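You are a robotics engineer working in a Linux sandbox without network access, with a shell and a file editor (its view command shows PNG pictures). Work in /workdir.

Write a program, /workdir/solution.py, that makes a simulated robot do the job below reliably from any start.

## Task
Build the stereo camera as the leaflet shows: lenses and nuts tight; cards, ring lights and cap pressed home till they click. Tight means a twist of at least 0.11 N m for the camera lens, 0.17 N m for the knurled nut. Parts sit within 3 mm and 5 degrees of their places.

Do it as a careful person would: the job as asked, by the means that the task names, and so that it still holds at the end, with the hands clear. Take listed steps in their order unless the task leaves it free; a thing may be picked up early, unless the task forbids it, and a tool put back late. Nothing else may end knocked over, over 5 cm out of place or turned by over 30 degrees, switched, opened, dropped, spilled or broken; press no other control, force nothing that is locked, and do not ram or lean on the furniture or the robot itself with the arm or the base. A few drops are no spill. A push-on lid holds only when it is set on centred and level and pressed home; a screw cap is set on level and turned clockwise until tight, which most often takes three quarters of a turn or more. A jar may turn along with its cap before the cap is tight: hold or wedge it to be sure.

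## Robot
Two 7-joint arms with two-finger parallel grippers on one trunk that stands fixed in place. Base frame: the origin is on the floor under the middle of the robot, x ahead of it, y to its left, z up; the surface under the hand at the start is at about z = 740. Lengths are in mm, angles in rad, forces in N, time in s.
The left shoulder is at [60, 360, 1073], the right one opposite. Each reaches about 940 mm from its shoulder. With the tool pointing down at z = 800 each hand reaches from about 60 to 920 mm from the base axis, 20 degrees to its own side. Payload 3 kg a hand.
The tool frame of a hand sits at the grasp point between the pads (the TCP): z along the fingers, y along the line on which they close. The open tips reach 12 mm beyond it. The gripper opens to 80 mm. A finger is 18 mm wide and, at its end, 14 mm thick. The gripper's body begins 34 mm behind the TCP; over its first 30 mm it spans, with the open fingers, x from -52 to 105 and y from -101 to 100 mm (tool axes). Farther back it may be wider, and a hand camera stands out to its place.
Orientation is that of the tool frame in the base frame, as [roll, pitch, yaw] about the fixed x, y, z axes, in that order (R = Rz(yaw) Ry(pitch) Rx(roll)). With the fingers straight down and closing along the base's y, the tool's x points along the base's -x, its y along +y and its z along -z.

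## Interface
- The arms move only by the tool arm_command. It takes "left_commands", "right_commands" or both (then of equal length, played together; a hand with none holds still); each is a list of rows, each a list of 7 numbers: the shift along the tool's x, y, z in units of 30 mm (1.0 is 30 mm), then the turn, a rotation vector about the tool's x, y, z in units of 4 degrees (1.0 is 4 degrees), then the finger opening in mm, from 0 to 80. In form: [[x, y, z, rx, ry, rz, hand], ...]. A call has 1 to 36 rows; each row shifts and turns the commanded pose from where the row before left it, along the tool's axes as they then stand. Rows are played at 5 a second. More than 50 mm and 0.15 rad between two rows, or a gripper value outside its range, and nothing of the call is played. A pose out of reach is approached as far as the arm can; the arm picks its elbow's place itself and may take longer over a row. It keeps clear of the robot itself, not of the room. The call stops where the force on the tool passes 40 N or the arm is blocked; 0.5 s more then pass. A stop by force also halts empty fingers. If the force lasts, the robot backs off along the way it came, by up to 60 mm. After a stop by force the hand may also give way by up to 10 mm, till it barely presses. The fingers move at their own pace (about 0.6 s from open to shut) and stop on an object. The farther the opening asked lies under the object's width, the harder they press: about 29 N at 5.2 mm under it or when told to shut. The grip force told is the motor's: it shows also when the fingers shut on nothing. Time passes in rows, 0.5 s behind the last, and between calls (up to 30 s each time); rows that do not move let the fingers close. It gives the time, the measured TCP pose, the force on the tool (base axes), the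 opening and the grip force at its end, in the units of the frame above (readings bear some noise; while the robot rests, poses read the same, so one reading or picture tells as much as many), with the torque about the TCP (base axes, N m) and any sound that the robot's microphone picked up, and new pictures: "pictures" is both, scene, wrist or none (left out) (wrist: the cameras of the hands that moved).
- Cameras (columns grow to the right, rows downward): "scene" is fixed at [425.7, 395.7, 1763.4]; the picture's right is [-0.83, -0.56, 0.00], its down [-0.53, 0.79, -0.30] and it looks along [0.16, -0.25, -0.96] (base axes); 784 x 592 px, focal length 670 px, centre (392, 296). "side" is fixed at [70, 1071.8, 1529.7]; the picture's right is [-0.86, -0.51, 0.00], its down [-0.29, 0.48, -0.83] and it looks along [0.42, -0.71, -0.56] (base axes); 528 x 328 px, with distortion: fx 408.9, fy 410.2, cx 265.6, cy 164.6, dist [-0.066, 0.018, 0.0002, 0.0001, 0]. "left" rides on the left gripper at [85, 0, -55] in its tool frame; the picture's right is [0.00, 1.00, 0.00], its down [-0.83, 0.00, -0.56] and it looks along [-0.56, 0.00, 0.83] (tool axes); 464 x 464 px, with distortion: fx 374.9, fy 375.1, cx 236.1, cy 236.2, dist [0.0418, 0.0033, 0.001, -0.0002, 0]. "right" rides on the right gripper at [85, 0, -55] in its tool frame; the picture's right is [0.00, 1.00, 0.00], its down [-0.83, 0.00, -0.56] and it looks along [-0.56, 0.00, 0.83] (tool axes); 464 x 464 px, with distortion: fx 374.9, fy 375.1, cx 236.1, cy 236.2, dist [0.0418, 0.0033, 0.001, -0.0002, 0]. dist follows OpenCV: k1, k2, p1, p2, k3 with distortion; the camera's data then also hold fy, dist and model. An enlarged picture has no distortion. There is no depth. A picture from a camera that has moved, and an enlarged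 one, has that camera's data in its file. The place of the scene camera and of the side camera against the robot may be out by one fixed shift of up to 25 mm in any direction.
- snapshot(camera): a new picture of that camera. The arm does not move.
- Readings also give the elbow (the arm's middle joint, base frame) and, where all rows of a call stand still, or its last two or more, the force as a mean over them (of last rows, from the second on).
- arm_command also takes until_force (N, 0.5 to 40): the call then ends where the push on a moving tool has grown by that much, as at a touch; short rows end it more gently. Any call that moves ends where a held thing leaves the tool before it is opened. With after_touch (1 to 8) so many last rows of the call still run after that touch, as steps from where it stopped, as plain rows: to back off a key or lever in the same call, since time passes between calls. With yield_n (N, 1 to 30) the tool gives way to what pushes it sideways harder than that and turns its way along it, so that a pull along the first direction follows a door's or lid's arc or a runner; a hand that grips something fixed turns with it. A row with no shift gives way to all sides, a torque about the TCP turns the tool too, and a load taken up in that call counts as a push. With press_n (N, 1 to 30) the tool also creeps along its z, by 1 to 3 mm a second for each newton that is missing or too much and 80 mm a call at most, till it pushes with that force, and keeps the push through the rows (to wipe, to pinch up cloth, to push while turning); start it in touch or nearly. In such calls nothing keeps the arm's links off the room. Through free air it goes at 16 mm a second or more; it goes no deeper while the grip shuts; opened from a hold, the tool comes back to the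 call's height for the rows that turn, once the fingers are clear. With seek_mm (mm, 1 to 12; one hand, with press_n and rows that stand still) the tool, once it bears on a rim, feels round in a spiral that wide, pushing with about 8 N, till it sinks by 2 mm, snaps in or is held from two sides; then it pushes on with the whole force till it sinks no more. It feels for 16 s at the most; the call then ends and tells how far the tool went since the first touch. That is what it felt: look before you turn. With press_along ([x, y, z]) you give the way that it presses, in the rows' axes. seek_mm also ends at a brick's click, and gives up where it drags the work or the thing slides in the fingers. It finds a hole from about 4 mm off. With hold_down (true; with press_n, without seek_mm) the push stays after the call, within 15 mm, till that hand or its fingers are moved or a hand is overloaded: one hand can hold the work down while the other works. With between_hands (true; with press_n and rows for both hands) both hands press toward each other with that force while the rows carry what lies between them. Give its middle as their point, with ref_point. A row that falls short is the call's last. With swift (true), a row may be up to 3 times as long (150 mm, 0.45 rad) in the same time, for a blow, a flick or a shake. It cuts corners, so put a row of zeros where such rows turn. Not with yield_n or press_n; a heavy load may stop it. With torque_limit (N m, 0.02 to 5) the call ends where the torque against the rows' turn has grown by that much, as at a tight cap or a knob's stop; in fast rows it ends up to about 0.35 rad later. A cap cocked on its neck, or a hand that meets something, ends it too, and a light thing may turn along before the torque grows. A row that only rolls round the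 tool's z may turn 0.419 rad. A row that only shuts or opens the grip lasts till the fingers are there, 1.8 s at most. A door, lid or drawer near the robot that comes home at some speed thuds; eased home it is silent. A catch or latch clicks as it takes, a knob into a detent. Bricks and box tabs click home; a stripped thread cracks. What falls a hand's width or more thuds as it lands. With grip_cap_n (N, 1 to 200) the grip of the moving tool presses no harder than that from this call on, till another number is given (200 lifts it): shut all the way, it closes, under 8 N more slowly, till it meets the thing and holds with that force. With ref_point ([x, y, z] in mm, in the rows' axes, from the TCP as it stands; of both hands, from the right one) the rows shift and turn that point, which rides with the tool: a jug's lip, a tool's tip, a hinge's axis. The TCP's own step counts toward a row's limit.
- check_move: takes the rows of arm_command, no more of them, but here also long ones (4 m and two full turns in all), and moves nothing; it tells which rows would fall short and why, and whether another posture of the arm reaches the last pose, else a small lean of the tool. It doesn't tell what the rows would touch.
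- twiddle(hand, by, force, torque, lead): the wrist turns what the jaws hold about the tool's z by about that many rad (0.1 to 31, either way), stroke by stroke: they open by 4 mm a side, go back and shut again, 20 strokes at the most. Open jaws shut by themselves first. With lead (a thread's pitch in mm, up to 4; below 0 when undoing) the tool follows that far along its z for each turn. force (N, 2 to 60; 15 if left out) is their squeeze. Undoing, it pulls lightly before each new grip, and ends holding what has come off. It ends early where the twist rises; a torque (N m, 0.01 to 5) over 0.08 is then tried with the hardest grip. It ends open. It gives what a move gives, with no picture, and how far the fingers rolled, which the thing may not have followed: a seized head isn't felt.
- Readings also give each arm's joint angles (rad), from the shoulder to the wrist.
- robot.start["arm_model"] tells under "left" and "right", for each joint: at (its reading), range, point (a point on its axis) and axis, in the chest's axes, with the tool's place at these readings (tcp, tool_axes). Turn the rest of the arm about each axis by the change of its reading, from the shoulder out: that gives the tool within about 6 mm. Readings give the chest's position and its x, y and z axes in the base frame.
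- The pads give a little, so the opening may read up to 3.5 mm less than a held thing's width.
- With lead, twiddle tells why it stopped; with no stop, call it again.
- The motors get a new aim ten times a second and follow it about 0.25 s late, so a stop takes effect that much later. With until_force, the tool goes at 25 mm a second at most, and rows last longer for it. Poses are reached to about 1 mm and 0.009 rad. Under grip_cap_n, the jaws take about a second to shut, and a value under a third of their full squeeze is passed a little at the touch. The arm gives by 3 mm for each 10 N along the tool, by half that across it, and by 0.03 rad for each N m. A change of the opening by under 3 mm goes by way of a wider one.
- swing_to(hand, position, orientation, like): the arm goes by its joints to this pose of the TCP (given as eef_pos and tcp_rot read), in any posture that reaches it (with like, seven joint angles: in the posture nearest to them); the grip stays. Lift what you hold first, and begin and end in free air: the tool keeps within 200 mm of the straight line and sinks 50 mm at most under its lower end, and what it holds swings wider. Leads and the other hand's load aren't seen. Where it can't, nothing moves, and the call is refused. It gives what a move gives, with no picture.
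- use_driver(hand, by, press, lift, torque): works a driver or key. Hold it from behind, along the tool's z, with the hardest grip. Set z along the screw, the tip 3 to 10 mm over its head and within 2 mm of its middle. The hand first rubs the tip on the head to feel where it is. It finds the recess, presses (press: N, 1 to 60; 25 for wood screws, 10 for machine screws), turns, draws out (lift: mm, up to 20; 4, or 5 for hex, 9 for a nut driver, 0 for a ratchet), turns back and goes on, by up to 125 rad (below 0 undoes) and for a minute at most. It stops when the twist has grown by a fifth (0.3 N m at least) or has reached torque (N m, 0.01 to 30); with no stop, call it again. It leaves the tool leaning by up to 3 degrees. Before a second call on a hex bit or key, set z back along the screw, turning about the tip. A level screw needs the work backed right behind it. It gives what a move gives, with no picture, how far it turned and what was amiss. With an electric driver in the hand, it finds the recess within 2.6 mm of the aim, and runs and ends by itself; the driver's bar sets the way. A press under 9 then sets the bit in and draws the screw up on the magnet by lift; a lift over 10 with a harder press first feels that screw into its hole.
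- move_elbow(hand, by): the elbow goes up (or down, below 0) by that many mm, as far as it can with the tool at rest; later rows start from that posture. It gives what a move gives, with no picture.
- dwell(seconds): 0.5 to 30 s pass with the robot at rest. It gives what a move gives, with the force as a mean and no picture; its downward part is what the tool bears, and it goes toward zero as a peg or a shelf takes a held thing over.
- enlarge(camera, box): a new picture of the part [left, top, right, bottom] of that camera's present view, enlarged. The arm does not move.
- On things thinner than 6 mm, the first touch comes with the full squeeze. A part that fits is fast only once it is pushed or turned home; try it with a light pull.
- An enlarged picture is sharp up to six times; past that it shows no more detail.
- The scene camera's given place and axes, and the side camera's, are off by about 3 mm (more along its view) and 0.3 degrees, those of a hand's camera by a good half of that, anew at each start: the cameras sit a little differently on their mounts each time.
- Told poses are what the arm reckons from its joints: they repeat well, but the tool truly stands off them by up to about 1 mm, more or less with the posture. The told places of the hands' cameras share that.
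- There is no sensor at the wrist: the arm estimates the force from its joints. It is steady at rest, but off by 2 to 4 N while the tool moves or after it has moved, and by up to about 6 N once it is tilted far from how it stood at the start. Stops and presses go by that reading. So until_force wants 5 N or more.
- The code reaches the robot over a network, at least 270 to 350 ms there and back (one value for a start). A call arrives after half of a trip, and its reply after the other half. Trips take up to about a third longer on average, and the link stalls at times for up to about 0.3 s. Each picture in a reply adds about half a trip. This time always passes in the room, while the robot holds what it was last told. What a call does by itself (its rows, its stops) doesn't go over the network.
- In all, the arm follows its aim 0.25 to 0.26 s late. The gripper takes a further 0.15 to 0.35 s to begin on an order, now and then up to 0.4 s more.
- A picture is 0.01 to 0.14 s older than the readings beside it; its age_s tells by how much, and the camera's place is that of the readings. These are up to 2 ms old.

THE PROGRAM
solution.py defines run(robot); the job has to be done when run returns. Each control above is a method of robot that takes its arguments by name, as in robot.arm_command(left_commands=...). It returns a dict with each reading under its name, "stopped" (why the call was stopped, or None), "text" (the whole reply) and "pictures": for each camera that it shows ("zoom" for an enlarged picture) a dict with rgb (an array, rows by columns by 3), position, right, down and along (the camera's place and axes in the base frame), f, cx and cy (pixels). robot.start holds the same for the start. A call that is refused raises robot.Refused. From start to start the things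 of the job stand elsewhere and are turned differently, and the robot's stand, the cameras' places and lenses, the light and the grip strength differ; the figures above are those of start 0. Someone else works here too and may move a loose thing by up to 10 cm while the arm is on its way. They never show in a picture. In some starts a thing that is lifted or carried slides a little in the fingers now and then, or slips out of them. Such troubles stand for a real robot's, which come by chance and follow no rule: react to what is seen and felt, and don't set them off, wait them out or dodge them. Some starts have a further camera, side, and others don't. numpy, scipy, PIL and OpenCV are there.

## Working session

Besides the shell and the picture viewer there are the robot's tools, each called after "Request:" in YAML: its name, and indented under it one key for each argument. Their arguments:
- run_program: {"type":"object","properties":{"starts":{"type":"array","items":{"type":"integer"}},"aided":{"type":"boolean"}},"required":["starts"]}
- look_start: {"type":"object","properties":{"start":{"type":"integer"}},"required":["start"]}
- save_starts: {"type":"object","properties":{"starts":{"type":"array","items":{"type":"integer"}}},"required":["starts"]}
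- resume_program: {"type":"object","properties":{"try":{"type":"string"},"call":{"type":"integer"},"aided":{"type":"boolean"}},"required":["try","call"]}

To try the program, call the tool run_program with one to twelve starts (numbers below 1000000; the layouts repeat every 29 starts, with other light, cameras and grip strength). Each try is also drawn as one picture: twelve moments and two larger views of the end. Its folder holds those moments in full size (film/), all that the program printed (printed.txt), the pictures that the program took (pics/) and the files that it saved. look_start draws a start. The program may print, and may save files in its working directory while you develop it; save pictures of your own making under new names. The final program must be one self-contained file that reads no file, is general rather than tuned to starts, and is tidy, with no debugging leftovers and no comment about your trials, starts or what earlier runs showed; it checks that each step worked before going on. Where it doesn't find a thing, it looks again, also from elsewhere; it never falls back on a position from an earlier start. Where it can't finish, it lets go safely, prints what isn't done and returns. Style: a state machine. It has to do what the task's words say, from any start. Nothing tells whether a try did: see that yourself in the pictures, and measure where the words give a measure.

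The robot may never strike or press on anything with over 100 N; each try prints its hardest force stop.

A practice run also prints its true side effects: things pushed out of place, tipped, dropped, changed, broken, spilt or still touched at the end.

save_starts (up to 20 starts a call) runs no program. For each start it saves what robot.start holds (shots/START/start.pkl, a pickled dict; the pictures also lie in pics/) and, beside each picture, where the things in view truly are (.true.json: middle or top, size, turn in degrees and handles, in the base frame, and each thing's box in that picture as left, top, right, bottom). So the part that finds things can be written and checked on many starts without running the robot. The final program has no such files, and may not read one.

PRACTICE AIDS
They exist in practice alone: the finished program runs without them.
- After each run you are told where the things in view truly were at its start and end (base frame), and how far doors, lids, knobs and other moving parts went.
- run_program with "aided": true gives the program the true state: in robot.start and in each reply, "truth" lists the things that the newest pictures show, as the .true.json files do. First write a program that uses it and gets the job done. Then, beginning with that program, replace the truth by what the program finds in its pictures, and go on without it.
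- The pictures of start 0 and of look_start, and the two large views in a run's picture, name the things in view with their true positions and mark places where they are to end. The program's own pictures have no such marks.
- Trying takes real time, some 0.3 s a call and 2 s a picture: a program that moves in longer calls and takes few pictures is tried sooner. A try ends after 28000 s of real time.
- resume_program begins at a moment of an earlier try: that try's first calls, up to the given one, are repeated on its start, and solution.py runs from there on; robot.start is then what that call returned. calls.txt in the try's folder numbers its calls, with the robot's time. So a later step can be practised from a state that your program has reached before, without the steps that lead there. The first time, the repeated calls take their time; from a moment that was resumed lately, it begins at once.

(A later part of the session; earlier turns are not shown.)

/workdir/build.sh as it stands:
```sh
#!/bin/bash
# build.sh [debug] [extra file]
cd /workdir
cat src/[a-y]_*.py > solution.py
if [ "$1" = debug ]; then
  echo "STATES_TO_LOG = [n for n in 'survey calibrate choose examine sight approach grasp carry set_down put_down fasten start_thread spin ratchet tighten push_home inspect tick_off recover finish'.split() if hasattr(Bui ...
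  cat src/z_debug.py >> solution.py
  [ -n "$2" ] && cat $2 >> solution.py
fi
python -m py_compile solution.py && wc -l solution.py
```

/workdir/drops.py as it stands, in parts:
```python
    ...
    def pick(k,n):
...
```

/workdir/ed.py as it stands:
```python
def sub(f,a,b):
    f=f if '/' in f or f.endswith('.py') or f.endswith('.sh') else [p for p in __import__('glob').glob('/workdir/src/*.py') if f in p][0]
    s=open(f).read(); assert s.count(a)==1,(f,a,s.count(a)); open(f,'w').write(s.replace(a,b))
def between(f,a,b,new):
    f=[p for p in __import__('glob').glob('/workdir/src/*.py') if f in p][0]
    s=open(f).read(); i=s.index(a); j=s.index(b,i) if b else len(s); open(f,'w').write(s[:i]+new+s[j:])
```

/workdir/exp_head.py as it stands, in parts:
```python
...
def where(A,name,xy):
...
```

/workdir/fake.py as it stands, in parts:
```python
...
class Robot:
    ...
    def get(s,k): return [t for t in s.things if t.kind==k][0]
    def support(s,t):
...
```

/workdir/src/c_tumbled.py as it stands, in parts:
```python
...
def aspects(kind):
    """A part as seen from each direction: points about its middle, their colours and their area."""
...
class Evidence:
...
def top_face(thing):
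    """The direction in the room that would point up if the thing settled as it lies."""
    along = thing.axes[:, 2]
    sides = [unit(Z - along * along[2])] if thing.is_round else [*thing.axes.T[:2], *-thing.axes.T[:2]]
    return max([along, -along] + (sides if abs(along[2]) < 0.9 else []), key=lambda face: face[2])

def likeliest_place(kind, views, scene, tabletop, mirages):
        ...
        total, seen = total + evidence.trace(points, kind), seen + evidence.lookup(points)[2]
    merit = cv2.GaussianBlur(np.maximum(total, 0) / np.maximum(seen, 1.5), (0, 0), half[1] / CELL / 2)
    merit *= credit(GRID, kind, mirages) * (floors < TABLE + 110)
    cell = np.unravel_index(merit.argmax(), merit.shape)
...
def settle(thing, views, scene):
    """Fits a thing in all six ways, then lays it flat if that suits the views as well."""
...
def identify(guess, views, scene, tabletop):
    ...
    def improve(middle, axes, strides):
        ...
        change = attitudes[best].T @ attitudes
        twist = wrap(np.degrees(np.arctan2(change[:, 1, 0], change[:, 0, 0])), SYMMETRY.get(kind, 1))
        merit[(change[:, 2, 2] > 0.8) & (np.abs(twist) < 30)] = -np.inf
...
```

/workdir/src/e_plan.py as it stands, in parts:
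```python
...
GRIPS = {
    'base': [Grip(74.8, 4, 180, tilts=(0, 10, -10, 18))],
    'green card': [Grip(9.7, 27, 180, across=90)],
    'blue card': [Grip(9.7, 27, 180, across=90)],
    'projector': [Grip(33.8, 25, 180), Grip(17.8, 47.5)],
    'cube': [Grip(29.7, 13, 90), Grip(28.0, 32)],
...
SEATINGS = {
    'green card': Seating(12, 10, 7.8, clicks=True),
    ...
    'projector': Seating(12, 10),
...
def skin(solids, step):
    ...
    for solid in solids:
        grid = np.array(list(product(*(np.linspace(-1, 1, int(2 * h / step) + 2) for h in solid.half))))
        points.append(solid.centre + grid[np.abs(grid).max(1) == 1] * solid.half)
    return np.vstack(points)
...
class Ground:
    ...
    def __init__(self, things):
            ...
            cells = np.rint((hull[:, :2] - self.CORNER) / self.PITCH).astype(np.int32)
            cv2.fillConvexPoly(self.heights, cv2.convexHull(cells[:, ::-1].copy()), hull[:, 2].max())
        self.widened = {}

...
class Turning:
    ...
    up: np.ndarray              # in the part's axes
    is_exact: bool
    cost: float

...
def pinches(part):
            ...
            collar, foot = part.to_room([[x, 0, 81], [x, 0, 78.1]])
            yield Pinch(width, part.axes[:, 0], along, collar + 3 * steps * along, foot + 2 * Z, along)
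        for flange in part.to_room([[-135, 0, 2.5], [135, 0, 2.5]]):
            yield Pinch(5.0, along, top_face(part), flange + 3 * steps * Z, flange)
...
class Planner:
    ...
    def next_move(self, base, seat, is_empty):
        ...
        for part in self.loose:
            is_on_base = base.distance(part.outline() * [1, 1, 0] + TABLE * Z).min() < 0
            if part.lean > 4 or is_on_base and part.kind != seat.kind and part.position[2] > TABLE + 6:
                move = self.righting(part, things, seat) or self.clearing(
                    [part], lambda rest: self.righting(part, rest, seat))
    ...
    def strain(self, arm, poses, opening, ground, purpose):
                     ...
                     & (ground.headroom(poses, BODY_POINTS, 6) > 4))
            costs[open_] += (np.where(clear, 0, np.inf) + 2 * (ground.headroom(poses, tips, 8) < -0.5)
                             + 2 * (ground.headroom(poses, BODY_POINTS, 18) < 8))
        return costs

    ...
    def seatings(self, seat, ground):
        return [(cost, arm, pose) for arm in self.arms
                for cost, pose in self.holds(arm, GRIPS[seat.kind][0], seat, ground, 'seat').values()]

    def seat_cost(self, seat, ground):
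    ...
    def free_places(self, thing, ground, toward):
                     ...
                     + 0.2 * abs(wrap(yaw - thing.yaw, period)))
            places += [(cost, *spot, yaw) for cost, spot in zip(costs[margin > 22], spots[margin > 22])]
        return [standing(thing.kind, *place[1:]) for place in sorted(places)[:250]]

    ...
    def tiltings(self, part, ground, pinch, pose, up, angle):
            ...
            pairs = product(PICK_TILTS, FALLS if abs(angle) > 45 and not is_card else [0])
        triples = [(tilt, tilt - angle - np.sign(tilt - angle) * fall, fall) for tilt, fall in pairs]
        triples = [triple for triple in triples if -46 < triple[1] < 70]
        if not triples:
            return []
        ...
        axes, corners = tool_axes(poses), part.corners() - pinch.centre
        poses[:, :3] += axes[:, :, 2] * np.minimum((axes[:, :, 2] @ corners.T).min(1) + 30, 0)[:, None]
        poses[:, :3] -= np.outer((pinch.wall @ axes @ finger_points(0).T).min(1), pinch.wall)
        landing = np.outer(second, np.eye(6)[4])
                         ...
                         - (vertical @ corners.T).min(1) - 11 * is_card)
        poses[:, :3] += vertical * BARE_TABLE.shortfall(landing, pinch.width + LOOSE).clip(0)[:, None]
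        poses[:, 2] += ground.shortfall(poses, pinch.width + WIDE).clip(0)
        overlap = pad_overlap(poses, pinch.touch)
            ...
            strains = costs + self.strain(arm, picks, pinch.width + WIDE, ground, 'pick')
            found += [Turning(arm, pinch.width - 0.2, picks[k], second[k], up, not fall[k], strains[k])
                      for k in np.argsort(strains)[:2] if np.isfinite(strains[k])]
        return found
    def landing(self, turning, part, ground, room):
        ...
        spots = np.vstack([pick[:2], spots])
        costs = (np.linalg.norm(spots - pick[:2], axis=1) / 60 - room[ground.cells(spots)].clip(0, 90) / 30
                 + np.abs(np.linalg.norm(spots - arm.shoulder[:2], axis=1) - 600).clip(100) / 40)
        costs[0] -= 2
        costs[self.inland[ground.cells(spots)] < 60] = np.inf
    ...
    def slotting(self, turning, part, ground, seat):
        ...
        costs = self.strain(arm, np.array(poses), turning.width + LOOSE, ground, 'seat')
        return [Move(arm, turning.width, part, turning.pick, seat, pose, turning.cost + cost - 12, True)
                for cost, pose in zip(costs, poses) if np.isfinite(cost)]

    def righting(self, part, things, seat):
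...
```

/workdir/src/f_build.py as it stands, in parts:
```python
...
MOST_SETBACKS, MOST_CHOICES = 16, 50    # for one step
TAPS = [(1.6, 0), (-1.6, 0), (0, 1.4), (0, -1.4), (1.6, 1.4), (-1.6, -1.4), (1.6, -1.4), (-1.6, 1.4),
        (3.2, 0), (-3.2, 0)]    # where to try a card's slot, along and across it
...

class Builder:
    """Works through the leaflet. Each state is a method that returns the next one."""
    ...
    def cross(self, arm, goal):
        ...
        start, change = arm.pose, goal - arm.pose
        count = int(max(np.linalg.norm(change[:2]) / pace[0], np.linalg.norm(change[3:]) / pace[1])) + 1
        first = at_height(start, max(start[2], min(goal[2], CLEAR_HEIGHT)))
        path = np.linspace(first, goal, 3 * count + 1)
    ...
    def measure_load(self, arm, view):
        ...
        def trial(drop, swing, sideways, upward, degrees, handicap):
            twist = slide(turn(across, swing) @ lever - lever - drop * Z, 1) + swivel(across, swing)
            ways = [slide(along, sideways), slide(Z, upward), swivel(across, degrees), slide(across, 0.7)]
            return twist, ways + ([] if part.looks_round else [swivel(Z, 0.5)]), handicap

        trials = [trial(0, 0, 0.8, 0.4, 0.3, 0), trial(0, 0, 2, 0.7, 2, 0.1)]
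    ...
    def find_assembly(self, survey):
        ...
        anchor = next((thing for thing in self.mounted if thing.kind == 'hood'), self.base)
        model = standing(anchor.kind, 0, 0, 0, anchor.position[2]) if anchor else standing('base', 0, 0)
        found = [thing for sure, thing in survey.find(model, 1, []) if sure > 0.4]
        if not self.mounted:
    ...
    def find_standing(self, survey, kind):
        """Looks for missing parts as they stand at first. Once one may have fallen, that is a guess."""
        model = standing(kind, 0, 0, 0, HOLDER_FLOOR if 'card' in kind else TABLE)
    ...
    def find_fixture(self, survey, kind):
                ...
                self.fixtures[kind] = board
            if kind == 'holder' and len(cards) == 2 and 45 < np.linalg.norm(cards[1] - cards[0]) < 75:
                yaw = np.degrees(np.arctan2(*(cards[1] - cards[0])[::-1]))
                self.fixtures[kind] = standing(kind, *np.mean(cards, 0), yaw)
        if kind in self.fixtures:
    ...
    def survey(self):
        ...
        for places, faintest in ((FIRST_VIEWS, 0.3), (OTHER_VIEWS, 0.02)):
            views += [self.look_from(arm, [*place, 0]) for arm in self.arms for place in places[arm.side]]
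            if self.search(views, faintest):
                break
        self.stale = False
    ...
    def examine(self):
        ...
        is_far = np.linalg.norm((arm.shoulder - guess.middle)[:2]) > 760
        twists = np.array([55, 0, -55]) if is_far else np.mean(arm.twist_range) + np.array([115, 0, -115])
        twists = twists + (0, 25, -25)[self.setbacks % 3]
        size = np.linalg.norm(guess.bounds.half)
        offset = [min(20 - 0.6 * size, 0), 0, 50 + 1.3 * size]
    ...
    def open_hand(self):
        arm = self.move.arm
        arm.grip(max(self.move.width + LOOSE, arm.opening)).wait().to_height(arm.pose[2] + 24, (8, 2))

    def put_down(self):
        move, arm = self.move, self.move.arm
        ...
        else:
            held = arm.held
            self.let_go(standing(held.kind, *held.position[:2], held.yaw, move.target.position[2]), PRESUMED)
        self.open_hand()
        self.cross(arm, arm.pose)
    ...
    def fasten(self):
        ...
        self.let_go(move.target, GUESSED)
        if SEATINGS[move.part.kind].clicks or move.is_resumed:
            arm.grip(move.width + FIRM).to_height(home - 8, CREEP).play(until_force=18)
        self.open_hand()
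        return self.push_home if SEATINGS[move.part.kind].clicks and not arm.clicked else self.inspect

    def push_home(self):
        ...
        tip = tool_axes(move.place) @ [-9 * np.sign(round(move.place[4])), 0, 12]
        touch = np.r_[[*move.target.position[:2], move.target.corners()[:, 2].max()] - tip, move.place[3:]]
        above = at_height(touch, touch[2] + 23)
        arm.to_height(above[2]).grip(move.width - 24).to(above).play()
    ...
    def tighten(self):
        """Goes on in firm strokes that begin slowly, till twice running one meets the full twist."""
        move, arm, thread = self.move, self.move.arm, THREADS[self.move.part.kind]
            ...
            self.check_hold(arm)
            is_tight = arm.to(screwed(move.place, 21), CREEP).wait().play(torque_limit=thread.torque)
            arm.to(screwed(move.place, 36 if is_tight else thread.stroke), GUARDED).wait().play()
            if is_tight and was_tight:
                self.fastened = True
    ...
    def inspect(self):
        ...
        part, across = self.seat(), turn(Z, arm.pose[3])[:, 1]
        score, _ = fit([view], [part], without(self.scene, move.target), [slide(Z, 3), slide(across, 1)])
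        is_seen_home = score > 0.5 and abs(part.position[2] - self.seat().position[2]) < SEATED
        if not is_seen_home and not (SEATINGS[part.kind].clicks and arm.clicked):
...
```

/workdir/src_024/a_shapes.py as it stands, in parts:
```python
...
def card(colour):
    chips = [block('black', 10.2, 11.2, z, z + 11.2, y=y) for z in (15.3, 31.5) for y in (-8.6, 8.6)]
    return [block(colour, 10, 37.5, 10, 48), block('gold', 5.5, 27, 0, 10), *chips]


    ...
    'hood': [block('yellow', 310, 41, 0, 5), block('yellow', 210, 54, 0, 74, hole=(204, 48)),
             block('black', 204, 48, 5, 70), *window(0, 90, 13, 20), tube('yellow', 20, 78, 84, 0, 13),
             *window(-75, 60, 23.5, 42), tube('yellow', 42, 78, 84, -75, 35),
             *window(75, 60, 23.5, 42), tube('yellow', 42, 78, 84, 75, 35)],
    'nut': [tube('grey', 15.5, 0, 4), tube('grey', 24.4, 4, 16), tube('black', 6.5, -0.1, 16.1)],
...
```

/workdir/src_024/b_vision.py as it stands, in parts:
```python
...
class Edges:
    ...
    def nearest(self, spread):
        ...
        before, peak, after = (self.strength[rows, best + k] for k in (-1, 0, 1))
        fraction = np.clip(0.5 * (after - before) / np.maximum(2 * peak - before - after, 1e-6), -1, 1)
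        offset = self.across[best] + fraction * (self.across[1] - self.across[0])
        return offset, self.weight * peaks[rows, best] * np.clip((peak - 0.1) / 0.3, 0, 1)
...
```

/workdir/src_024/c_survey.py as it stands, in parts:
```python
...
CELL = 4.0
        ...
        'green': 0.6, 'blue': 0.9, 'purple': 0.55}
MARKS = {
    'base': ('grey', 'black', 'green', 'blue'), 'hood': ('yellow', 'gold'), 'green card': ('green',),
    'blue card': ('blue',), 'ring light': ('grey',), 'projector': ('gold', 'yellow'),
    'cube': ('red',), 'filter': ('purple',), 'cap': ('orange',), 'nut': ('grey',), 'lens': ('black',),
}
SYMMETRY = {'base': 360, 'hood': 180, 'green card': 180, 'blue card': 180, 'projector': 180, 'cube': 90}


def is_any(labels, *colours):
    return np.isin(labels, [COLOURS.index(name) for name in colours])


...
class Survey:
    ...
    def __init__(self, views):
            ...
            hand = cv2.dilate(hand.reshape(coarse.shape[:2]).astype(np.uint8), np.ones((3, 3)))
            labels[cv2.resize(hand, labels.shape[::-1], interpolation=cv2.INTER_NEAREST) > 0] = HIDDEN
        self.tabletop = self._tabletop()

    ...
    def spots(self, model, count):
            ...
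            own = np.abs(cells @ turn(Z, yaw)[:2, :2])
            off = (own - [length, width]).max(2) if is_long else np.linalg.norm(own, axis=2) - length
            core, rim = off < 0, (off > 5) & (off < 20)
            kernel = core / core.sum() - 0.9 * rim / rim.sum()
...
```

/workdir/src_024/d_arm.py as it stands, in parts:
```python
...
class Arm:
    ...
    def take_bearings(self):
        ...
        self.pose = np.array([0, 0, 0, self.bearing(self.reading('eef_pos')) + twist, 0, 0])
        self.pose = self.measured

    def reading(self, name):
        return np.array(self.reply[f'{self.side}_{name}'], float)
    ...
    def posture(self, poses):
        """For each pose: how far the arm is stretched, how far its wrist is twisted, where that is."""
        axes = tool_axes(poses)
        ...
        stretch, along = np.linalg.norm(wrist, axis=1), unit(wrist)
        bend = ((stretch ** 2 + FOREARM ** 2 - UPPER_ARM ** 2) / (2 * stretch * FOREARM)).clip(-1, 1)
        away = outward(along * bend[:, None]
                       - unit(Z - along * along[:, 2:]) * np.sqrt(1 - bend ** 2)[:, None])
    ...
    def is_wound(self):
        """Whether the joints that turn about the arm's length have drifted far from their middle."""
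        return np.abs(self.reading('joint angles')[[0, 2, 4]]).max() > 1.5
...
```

```bash
cd /workdir && cp -r src src_027 && python - <<'E'
from ed import *
a,b,c,t,d,e,f=['src/'+n+'.py' for n in 'a_shapes b_vision c_survey c_tumbled d_arm e_plan f_build'.split()]
sub(a,"""    chips = [block('black', 10.2, 11.2, z, z + 11.2, y=y) for z in (15.3, 31.5) for y in (-8.6, 8.6)]
""","""    chips = [block('black', 10.2, 11.2, z, z + 11.2, y=y)
             for z in (15.3, 31.5) for y in (-8.6, 8.6)]
""")
sub(a,"""             block('black', 204, 48, 5, 70), *window(0, 90, 13, 20), tube('yellow', 20, 78, 84, 0, 13),
""","""             block('black', 204, 48, 5, 70),
             *window(0, 90, 13, 20), tube('yellow', 20, 78, 84, 0, 13),
""")
sub(b,"""        fraction = np.clip(0.5 * (after - before) / np.maximum(2 * peak - before - after, 1e-6), -1, 1)
""","""        curvature = np.maximum(2 * peak - before - after, 1e-6)
        fraction = np.clip(0.5 * (after - before) / curvature, -1, 1)
""")
between('c_survey',"MARKS = {","def is_any","""MARKS = {
    'base': ('grey', 'black', 'green', 'blue'), 'hood': ('yellow', 'gold'),
    'green card': ('green',), 'blue card': ('blue',), 'ring light': ('grey',),
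    'projector': ('gold', 'yellow'), 'cube': ('red',), 'filter': ('purple',), 'cap': ('orange',),
    'nut': ('grey',), 'lens': ('black',),
}
SYMMETRY = {'base': 360, 'hood': 180, 'green card': 180, 'blue card': 180, 'projector': 180,
            'cube': 90}


""")
sub(c,"""            labels[cv2.resize(hand, labels.shape[::-1], interpolation=cv2.INTER_NEAREST) > 0] = HIDDEN
""","""            hand = cv2.resize(hand, labels.shape[::-1], interpolation=cv2.INTER_NEAREST)
            labels[hand > 0] = HIDDEN
""")
sub(c,"""            off = (own - [length, width]).max(2) if is_long else np.linalg.norm(own, axis=2) - length
""","""            off = ((own - [length, width]).max(2) if is_long
                   else np.linalg.norm(own, axis=2) - length)
""")
sub(t,"""    along = thing.axes[:, 2]
    sides = [unit(Z - along * along[2])] if thing.is_round else [*thing.axes.T[:2], *-thing.axes.T[:2]]
""","""    x, y, along = thing.axes.T
    sides = [unit(Z - along * along[2])] if thing.is_round else [x, y, -x, -y]
""")
sub(t,"""    merit = cv2.GaussianBlur(np.maximum(total, 0) / np.maximum(seen, 1.5), (0, 0), half[1] / CELL / 2)
""","""    merit = np.maximum(total, 0) / np.maximum(seen, 1.5)
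    merit = cv2.GaussianBlur(merit, (0, 0), half[1] / CELL / 2)
""")
between('c_tumbled',"        twist = wrap(np.degrees(np.arctan2(change",None,"""        twist = np.degrees(np.arctan2(change[:, 1, 0], change[:, 0, 0]))
        is_alike = (change[:, 2, 2] > 0.8) & (np.abs(wrap(twist, SYMMETRY.get(kind, 1))) < 30)
        merit[is_alike] = -np.inf
    tries.sort(key=lambda item: -item[0])
    most, middle, axes = tries[0]
    flipped = improve(middle, axes @ turn(Y, 180), strides * np.repeat([0.5, 0.2], 3))
    found = []
    for _, middle, axes in tries[:3] + [flipped]:
        if kind == 'filter' and axes[2, 2] < 0:     # it is the same either way up
            axes = axes @ turn(Y, 180)
        thing = guess.placed(middle - axes @ guess.bounds.centre, axes)
        thing, score, count = settle(thing, views, scene)
        area = support(thing.middle[None], thing.axes[None])[0]
        rank = (score - 0.3) * count * np.clip(area / max(most, 1), 0, 1)
        found.append((rank, score, area, thing))
    _, score, area, thing = max(found, key=lambda item: item[0])
    return score * np.clip(area / (20 * len(views) * aspects(kind)[2].min()), 0, 1), thing
""")
sub(d,'''"""For each pose: how far the arm is stretched, how far its wrist is twisted, where that is."""''','''"""For each pose: the stretch of the arm, the twist of its wrist, the wrist's place."""''')
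sub(d,"""        bend = ((stretch ** 2 + FOREARM ** 2 - UPPER_ARM ** 2) / (2 * stretch * FOREARM)).clip(-1, 1)
""","""        bend = (stretch ** 2 + FOREARM ** 2 - UPPER_ARM ** 2) / (2 * stretch * FOREARM)
        bend = bend.clip(-1, 1)
""")
sub(d,'''"""Whether the joints that turn about the arm's length have drifted far from their middle."""''','''"""Whether the joints that turn about the arm's length are far from their middle."""''')
sub(d,"""        pose = self.measured
        hand = Thing('hand', pose[:3], tool_axes(pose), fingers(float(self.reading('grip_width')), 1))
""","""        pose, opening = self.measured, float(self.reading('grip_width'))
        hand = Thing('hand', pose[:3], tool_axes(pose), fingers(opening, 1))
""")
sub(e,"""        grid = np.array(list(product(*(np.linspace(-1, 1, int(2 * h / step) + 2) for h in solid.half))))
""","""        ticks = [np.linspace(-1, 1, int(2 * half / step) + 2) for half in solid.half]
        grid = np.array(list(product(*ticks)))
""")
sub(e,"""            cv2.fillConvexPoly(self.heights, cv2.convexHull(cells[:, ::-1].copy()), hull[:, 2].max())
""","""            outline = cv2.convexHull(cells[:, ::-1].copy())
            cv2.fillConvexPoly(self.heights, outline, hull[:, 2].max())
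""")
sub(e,"""            yield Pinch(width, part.axes[:, 0], along, collar + 3 * steps * along, foot + 2 * Z, along)
""","""            touch = collar + 3 * steps * along
            yield Pinch(width, part.axes[:, 0], along, touch, foot + 2 * Z, wall=along)
""")
sub(e,"""            is_on_base = base.distance(part.outline() * [1, 1, 0] + TABLE * Z).min() < 0
            if part.lean > 4 or is_on_base and part.kind != seat.kind and part.position[2] > TABLE + 6:
""","""            is_on_base = (base.distance(part.outline() * [1, 1, 0] + TABLE * Z).min() < 0
                          and part.position[2] > TABLE + 6)
            if part.lean > 4 or is_on_base and part.kind != seat.kind:
""")
sub(e,"""            costs[open_] += (np.where(clear, 0, np.inf) + 2 * (ground.headroom(poses, tips, 8) < -0.5)
""","""            costs[open_] += (np.where(clear, 0, np.inf)
                             + 2 * (ground.headroom(poses, tips, 8) < -0.5)
""")
sub(e,"""        return [(cost, arm, pose) for arm in self.arms
                for cost, pose in self.holds(arm, GRIPS[seat.kind][0], seat, ground, 'seat').values()]
""","""        grip = GRIPS[seat.kind][0]
        return [(cost, arm, pose) for arm in self.arms
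                for cost, pose in self.holds(arm, grip, seat, ground, 'seat').values()]
""")
sub(e,"""            places += [(cost, *spot, yaw) for cost, spot in zip(costs[margin > 22], spots[margin > 22])]
""","""            places += [(costs[k], *spots[k], yaw) for k in np.flatnonzero(margin > 22)]
""")
sub(e,"""        triples = [(tilt, tilt - angle - np.sign(tilt - angle) * fall, fall) for tilt, fall in pairs]
""","""        triples = [(tilt, tilt - angle - np.sign(tilt - angle) * fall, fall)
                   for tilt, fall in pairs]
""")
sub(e,"""        poses[:, :3] += axes[:, :, 2] * np.minimum((axes[:, :, 2] @ corners.T).min(1) + 30, 0)[:, None]
""","""        too_deep = np.maximum(-30 - (axes[:, :, 2] @ corners.T).min(1), 0)
        poses[:, :3] -= axes[:, :, 2] * too_deep[:, None]
""")
sub(e,"""        poses[:, :3] += vertical * BARE_TABLE.shortfall(landing, pinch.width + LOOSE).clip(0)[:, None]
""","""        too_low = BARE_TABLE.shortfall(landing, pinch.width + LOOSE).clip(0)
        poses[:, :3] += vertical * too_low[:, None]
""")
sub(e,"""            found += [Turning(arm, pinch.width - 0.2, picks[k], second[k], up, not fall[k], strains[k])
""","""            found += [Turning(arm, pinch.width - 0.2, picks[k], second[k], up, strains[k])
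""")
sub(e,"""    is_exact: bool
""","")
sub(e,"""        costs = (np.linalg.norm(spots - pick[:2], axis=1) / 60 - room[ground.cells(spots)].clip(0, 90) / 30
""","""        costs = (np.linalg.norm(spots - pick[:2], axis=1) / 60
                 - room[ground.cells(spots)].clip(0, 90) / 30
""")
sub(e,"""        return [Move(arm, turning.width, part, turning.pick, seat, pose, turning.cost + cost - 12, True)
                for cost, pose in zip(costs, poses) if np.isfinite(cost)]
""","""        return [Move(arm, turning.width, part, turning.pick, seat, pose, cost, is_step=True)
                for cost, pose in zip(costs + turning.cost - 12, poses) if np.isfinite(cost)]
""")
between('f_build',"TAPS = [","class Builder","""
# Where to try a card's slot, along and across it.
TAPS = [(1.6, 0), (-1.6, 0), (0, 1.4), (0, -1.4), (1.6, 1.4), (-1.6, -1.4), (1.6, -1.4),
        (-1.6, 1.4), (3.2, 0), (-3.2, 0)]

# Where the hands look from, as [x, y, z, yaw, tilt]: first from the robot's side, then from others.
FIRST_VIEWS = {
    'left': [(620, 480, 1150, 0, 20), (740, 300, 1100, 0, 0), (620, 180, 1150, 0, 20)],
    'right': [(620, -340, 1150, 0, 20), (740, -160, 1100, 0, 0), (620, -100, 1150, 0, 20)],
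}
OTHER_VIEWS = {
    'left': [(720, 620, 1060, 30, 15), (790, 380, 1060, -90, 15), (770, 160, 1060, -90, 15),
             (520, 200, 1060, -90, 25)],
    'right': [(720, -400, 1060, -30, 15), (790, -300, 1060, 90, 15), (770, -130, 1060, 90, 15),
              (520, -150, 1060, 90, 25)],
}


""")
sub(f,"""        count = int(max(np.linalg.norm(change[:2]) / pace[0], np.linalg.norm(change[3:]) / pace[1])) + 1
""","""        count = 1 + int(max(np.linalg.norm(change[:2]) / pace[0],
                            np.linalg.norm(change[3:]) / pace[1]))
""")
sub(f,"""            ways = [slide(along, sideways), slide(Z, upward), swivel(across, degrees), slide(across, 0.7)]
""","""            ways = [slide(along, sideways), slide(Z, upward), swivel(across, degrees),
                    slide(across, 0.7)]
""")
sub(f,"""        model = standing(anchor.kind, 0, 0, 0, anchor.position[2]) if anchor else standing('base', 0, 0)
""","""        model = (standing(anchor.kind, 0, 0, 0, anchor.position[2]) if anchor
                 else standing('base', 0, 0))
""")
sub(f,'''"""Looks for missing parts as they stand at first. Once one may have fallen, that is a guess."""''','''"""Looks for missing parts that stand. Once one may have fallen, that is only a guess."""''')
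sub(f,"""            if kind == 'holder' and len(cards) == 2 and 45 < np.linalg.norm(cards[1] - cards[0]) < 75:
                yaw = np.degrees(np.arctan2(*(cards[1] - cards[0])[::-1]))
""","""            gap = cards[1] - cards[0] if len(cards) == 2 else np.zeros(2)
            if kind == 'holder' and 45 < np.linalg.norm(gap) < 75:
                yaw = np.degrees(np.arctan2(gap[1], gap[0]))
""")
sub(f,"""            views += [self.look_from(arm, [*place, 0]) for arm in self.arms for place in places[arm.side]]
""","""            views += [self.look_from(arm, [*place, 0])
                      for arm in self.arms for place in places[arm.side]]
""")
sub(f,"""        twists = np.array([55, 0, -55]) if is_far else np.mean(arm.twist_range) + np.array([115, 0, -115])
        twists = twists + (0, 25, -25)[self.setbacks % 3]
""","""        middle, spread = (0, 55) if is_far else (np.mean(arm.twist_range), 115)
        twists = middle + np.array([spread, 0, -spread]) + (0, 25, -25)[self.setbacks % 3]
""")
sub(f,"""        arm.grip(max(self.move.width + LOOSE, arm.opening)).wait().to_height(arm.pose[2] + 24, (8, 2))
""","""        arm.grip(max(self.move.width + LOOSE, arm.opening)).wait()
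        arm.to_height(arm.pose[2] + 24, (8, 2))
""")
sub(f,"""            held = arm.held
            self.let_go(standing(held.kind, *held.position[:2], held.yaw, move.target.position[2]), PRESUMED)
""","""            held, floor = arm.held, move.target.position[2]
            self.let_go(standing(held.kind, *held.position[:2], held.yaw, floor), PRESUMED)
""")
sub(f,"""        if SEATINGS[move.part.kind].clicks or move.is_resumed:
""","""        clicks = SEATINGS[move.part.kind].clicks
        if clicks or move.is_resumed:
""")
sub(f,"""        return self.push_home if SEATINGS[move.part.kind].clicks and not arm.clicked else self.inspect
""","""        return self.push_home if clicks and not arm.clicked else self.inspect
""")
sub(f,"""        touch = np.r_[[*move.target.position[:2], move.target.corners()[:, 2].max()] - tip, move.place[3:]]
""","""        top = at_height(move.target.position, move.target.corners()[:, 2].max())
        touch = np.r_[top - tip, move.place[3:]]
""")
sub(f,'''"""Goes on in firm strokes that begin slowly, till twice running one meets the full twist."""''','''"""Goes on in firm strokes that begin slowly, till two in a row meet the full twist."""''')
sub(f,"""            is_tight = arm.to(screwed(move.place, 21), CREEP).wait().play(torque_limit=thread.torque)
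""","""            arm.to(screwed(move.place, 21), CREEP).wait()
            is_tight = arm.play(torque_limit=thread.torque)
""")
sub(f,"""        score, _ = fit([view], [part], without(self.scene, move.target), [slide(Z, 3), slide(across, 1)])
""","""        ways = [slide(Z, 3), slide(across, 1)]
        score, _ = fit([view], [part], without(self.scene, move.target), ways)
""")
E
grep -n "is_exact" src/*.py; awk 'length>100{print FILENAME":"FNR": "$0}' src/[a-y]*.py; ./build.sh debug; export OMP_NUM_THREADS=1; (timeout 550 python fake.py 2 drop:3,move:filter 2>&1 | tail -5 | cut -c1-200; grep -E "^(!!|end)" log.txt | cut -c1-200)
```

```text
2396 solution.py
Setback: the projector has left the fingers
Setback: the filter is not where it was thought to be
seated 15 t 914.9000000000412grep: log.txt: No such file or directory
```

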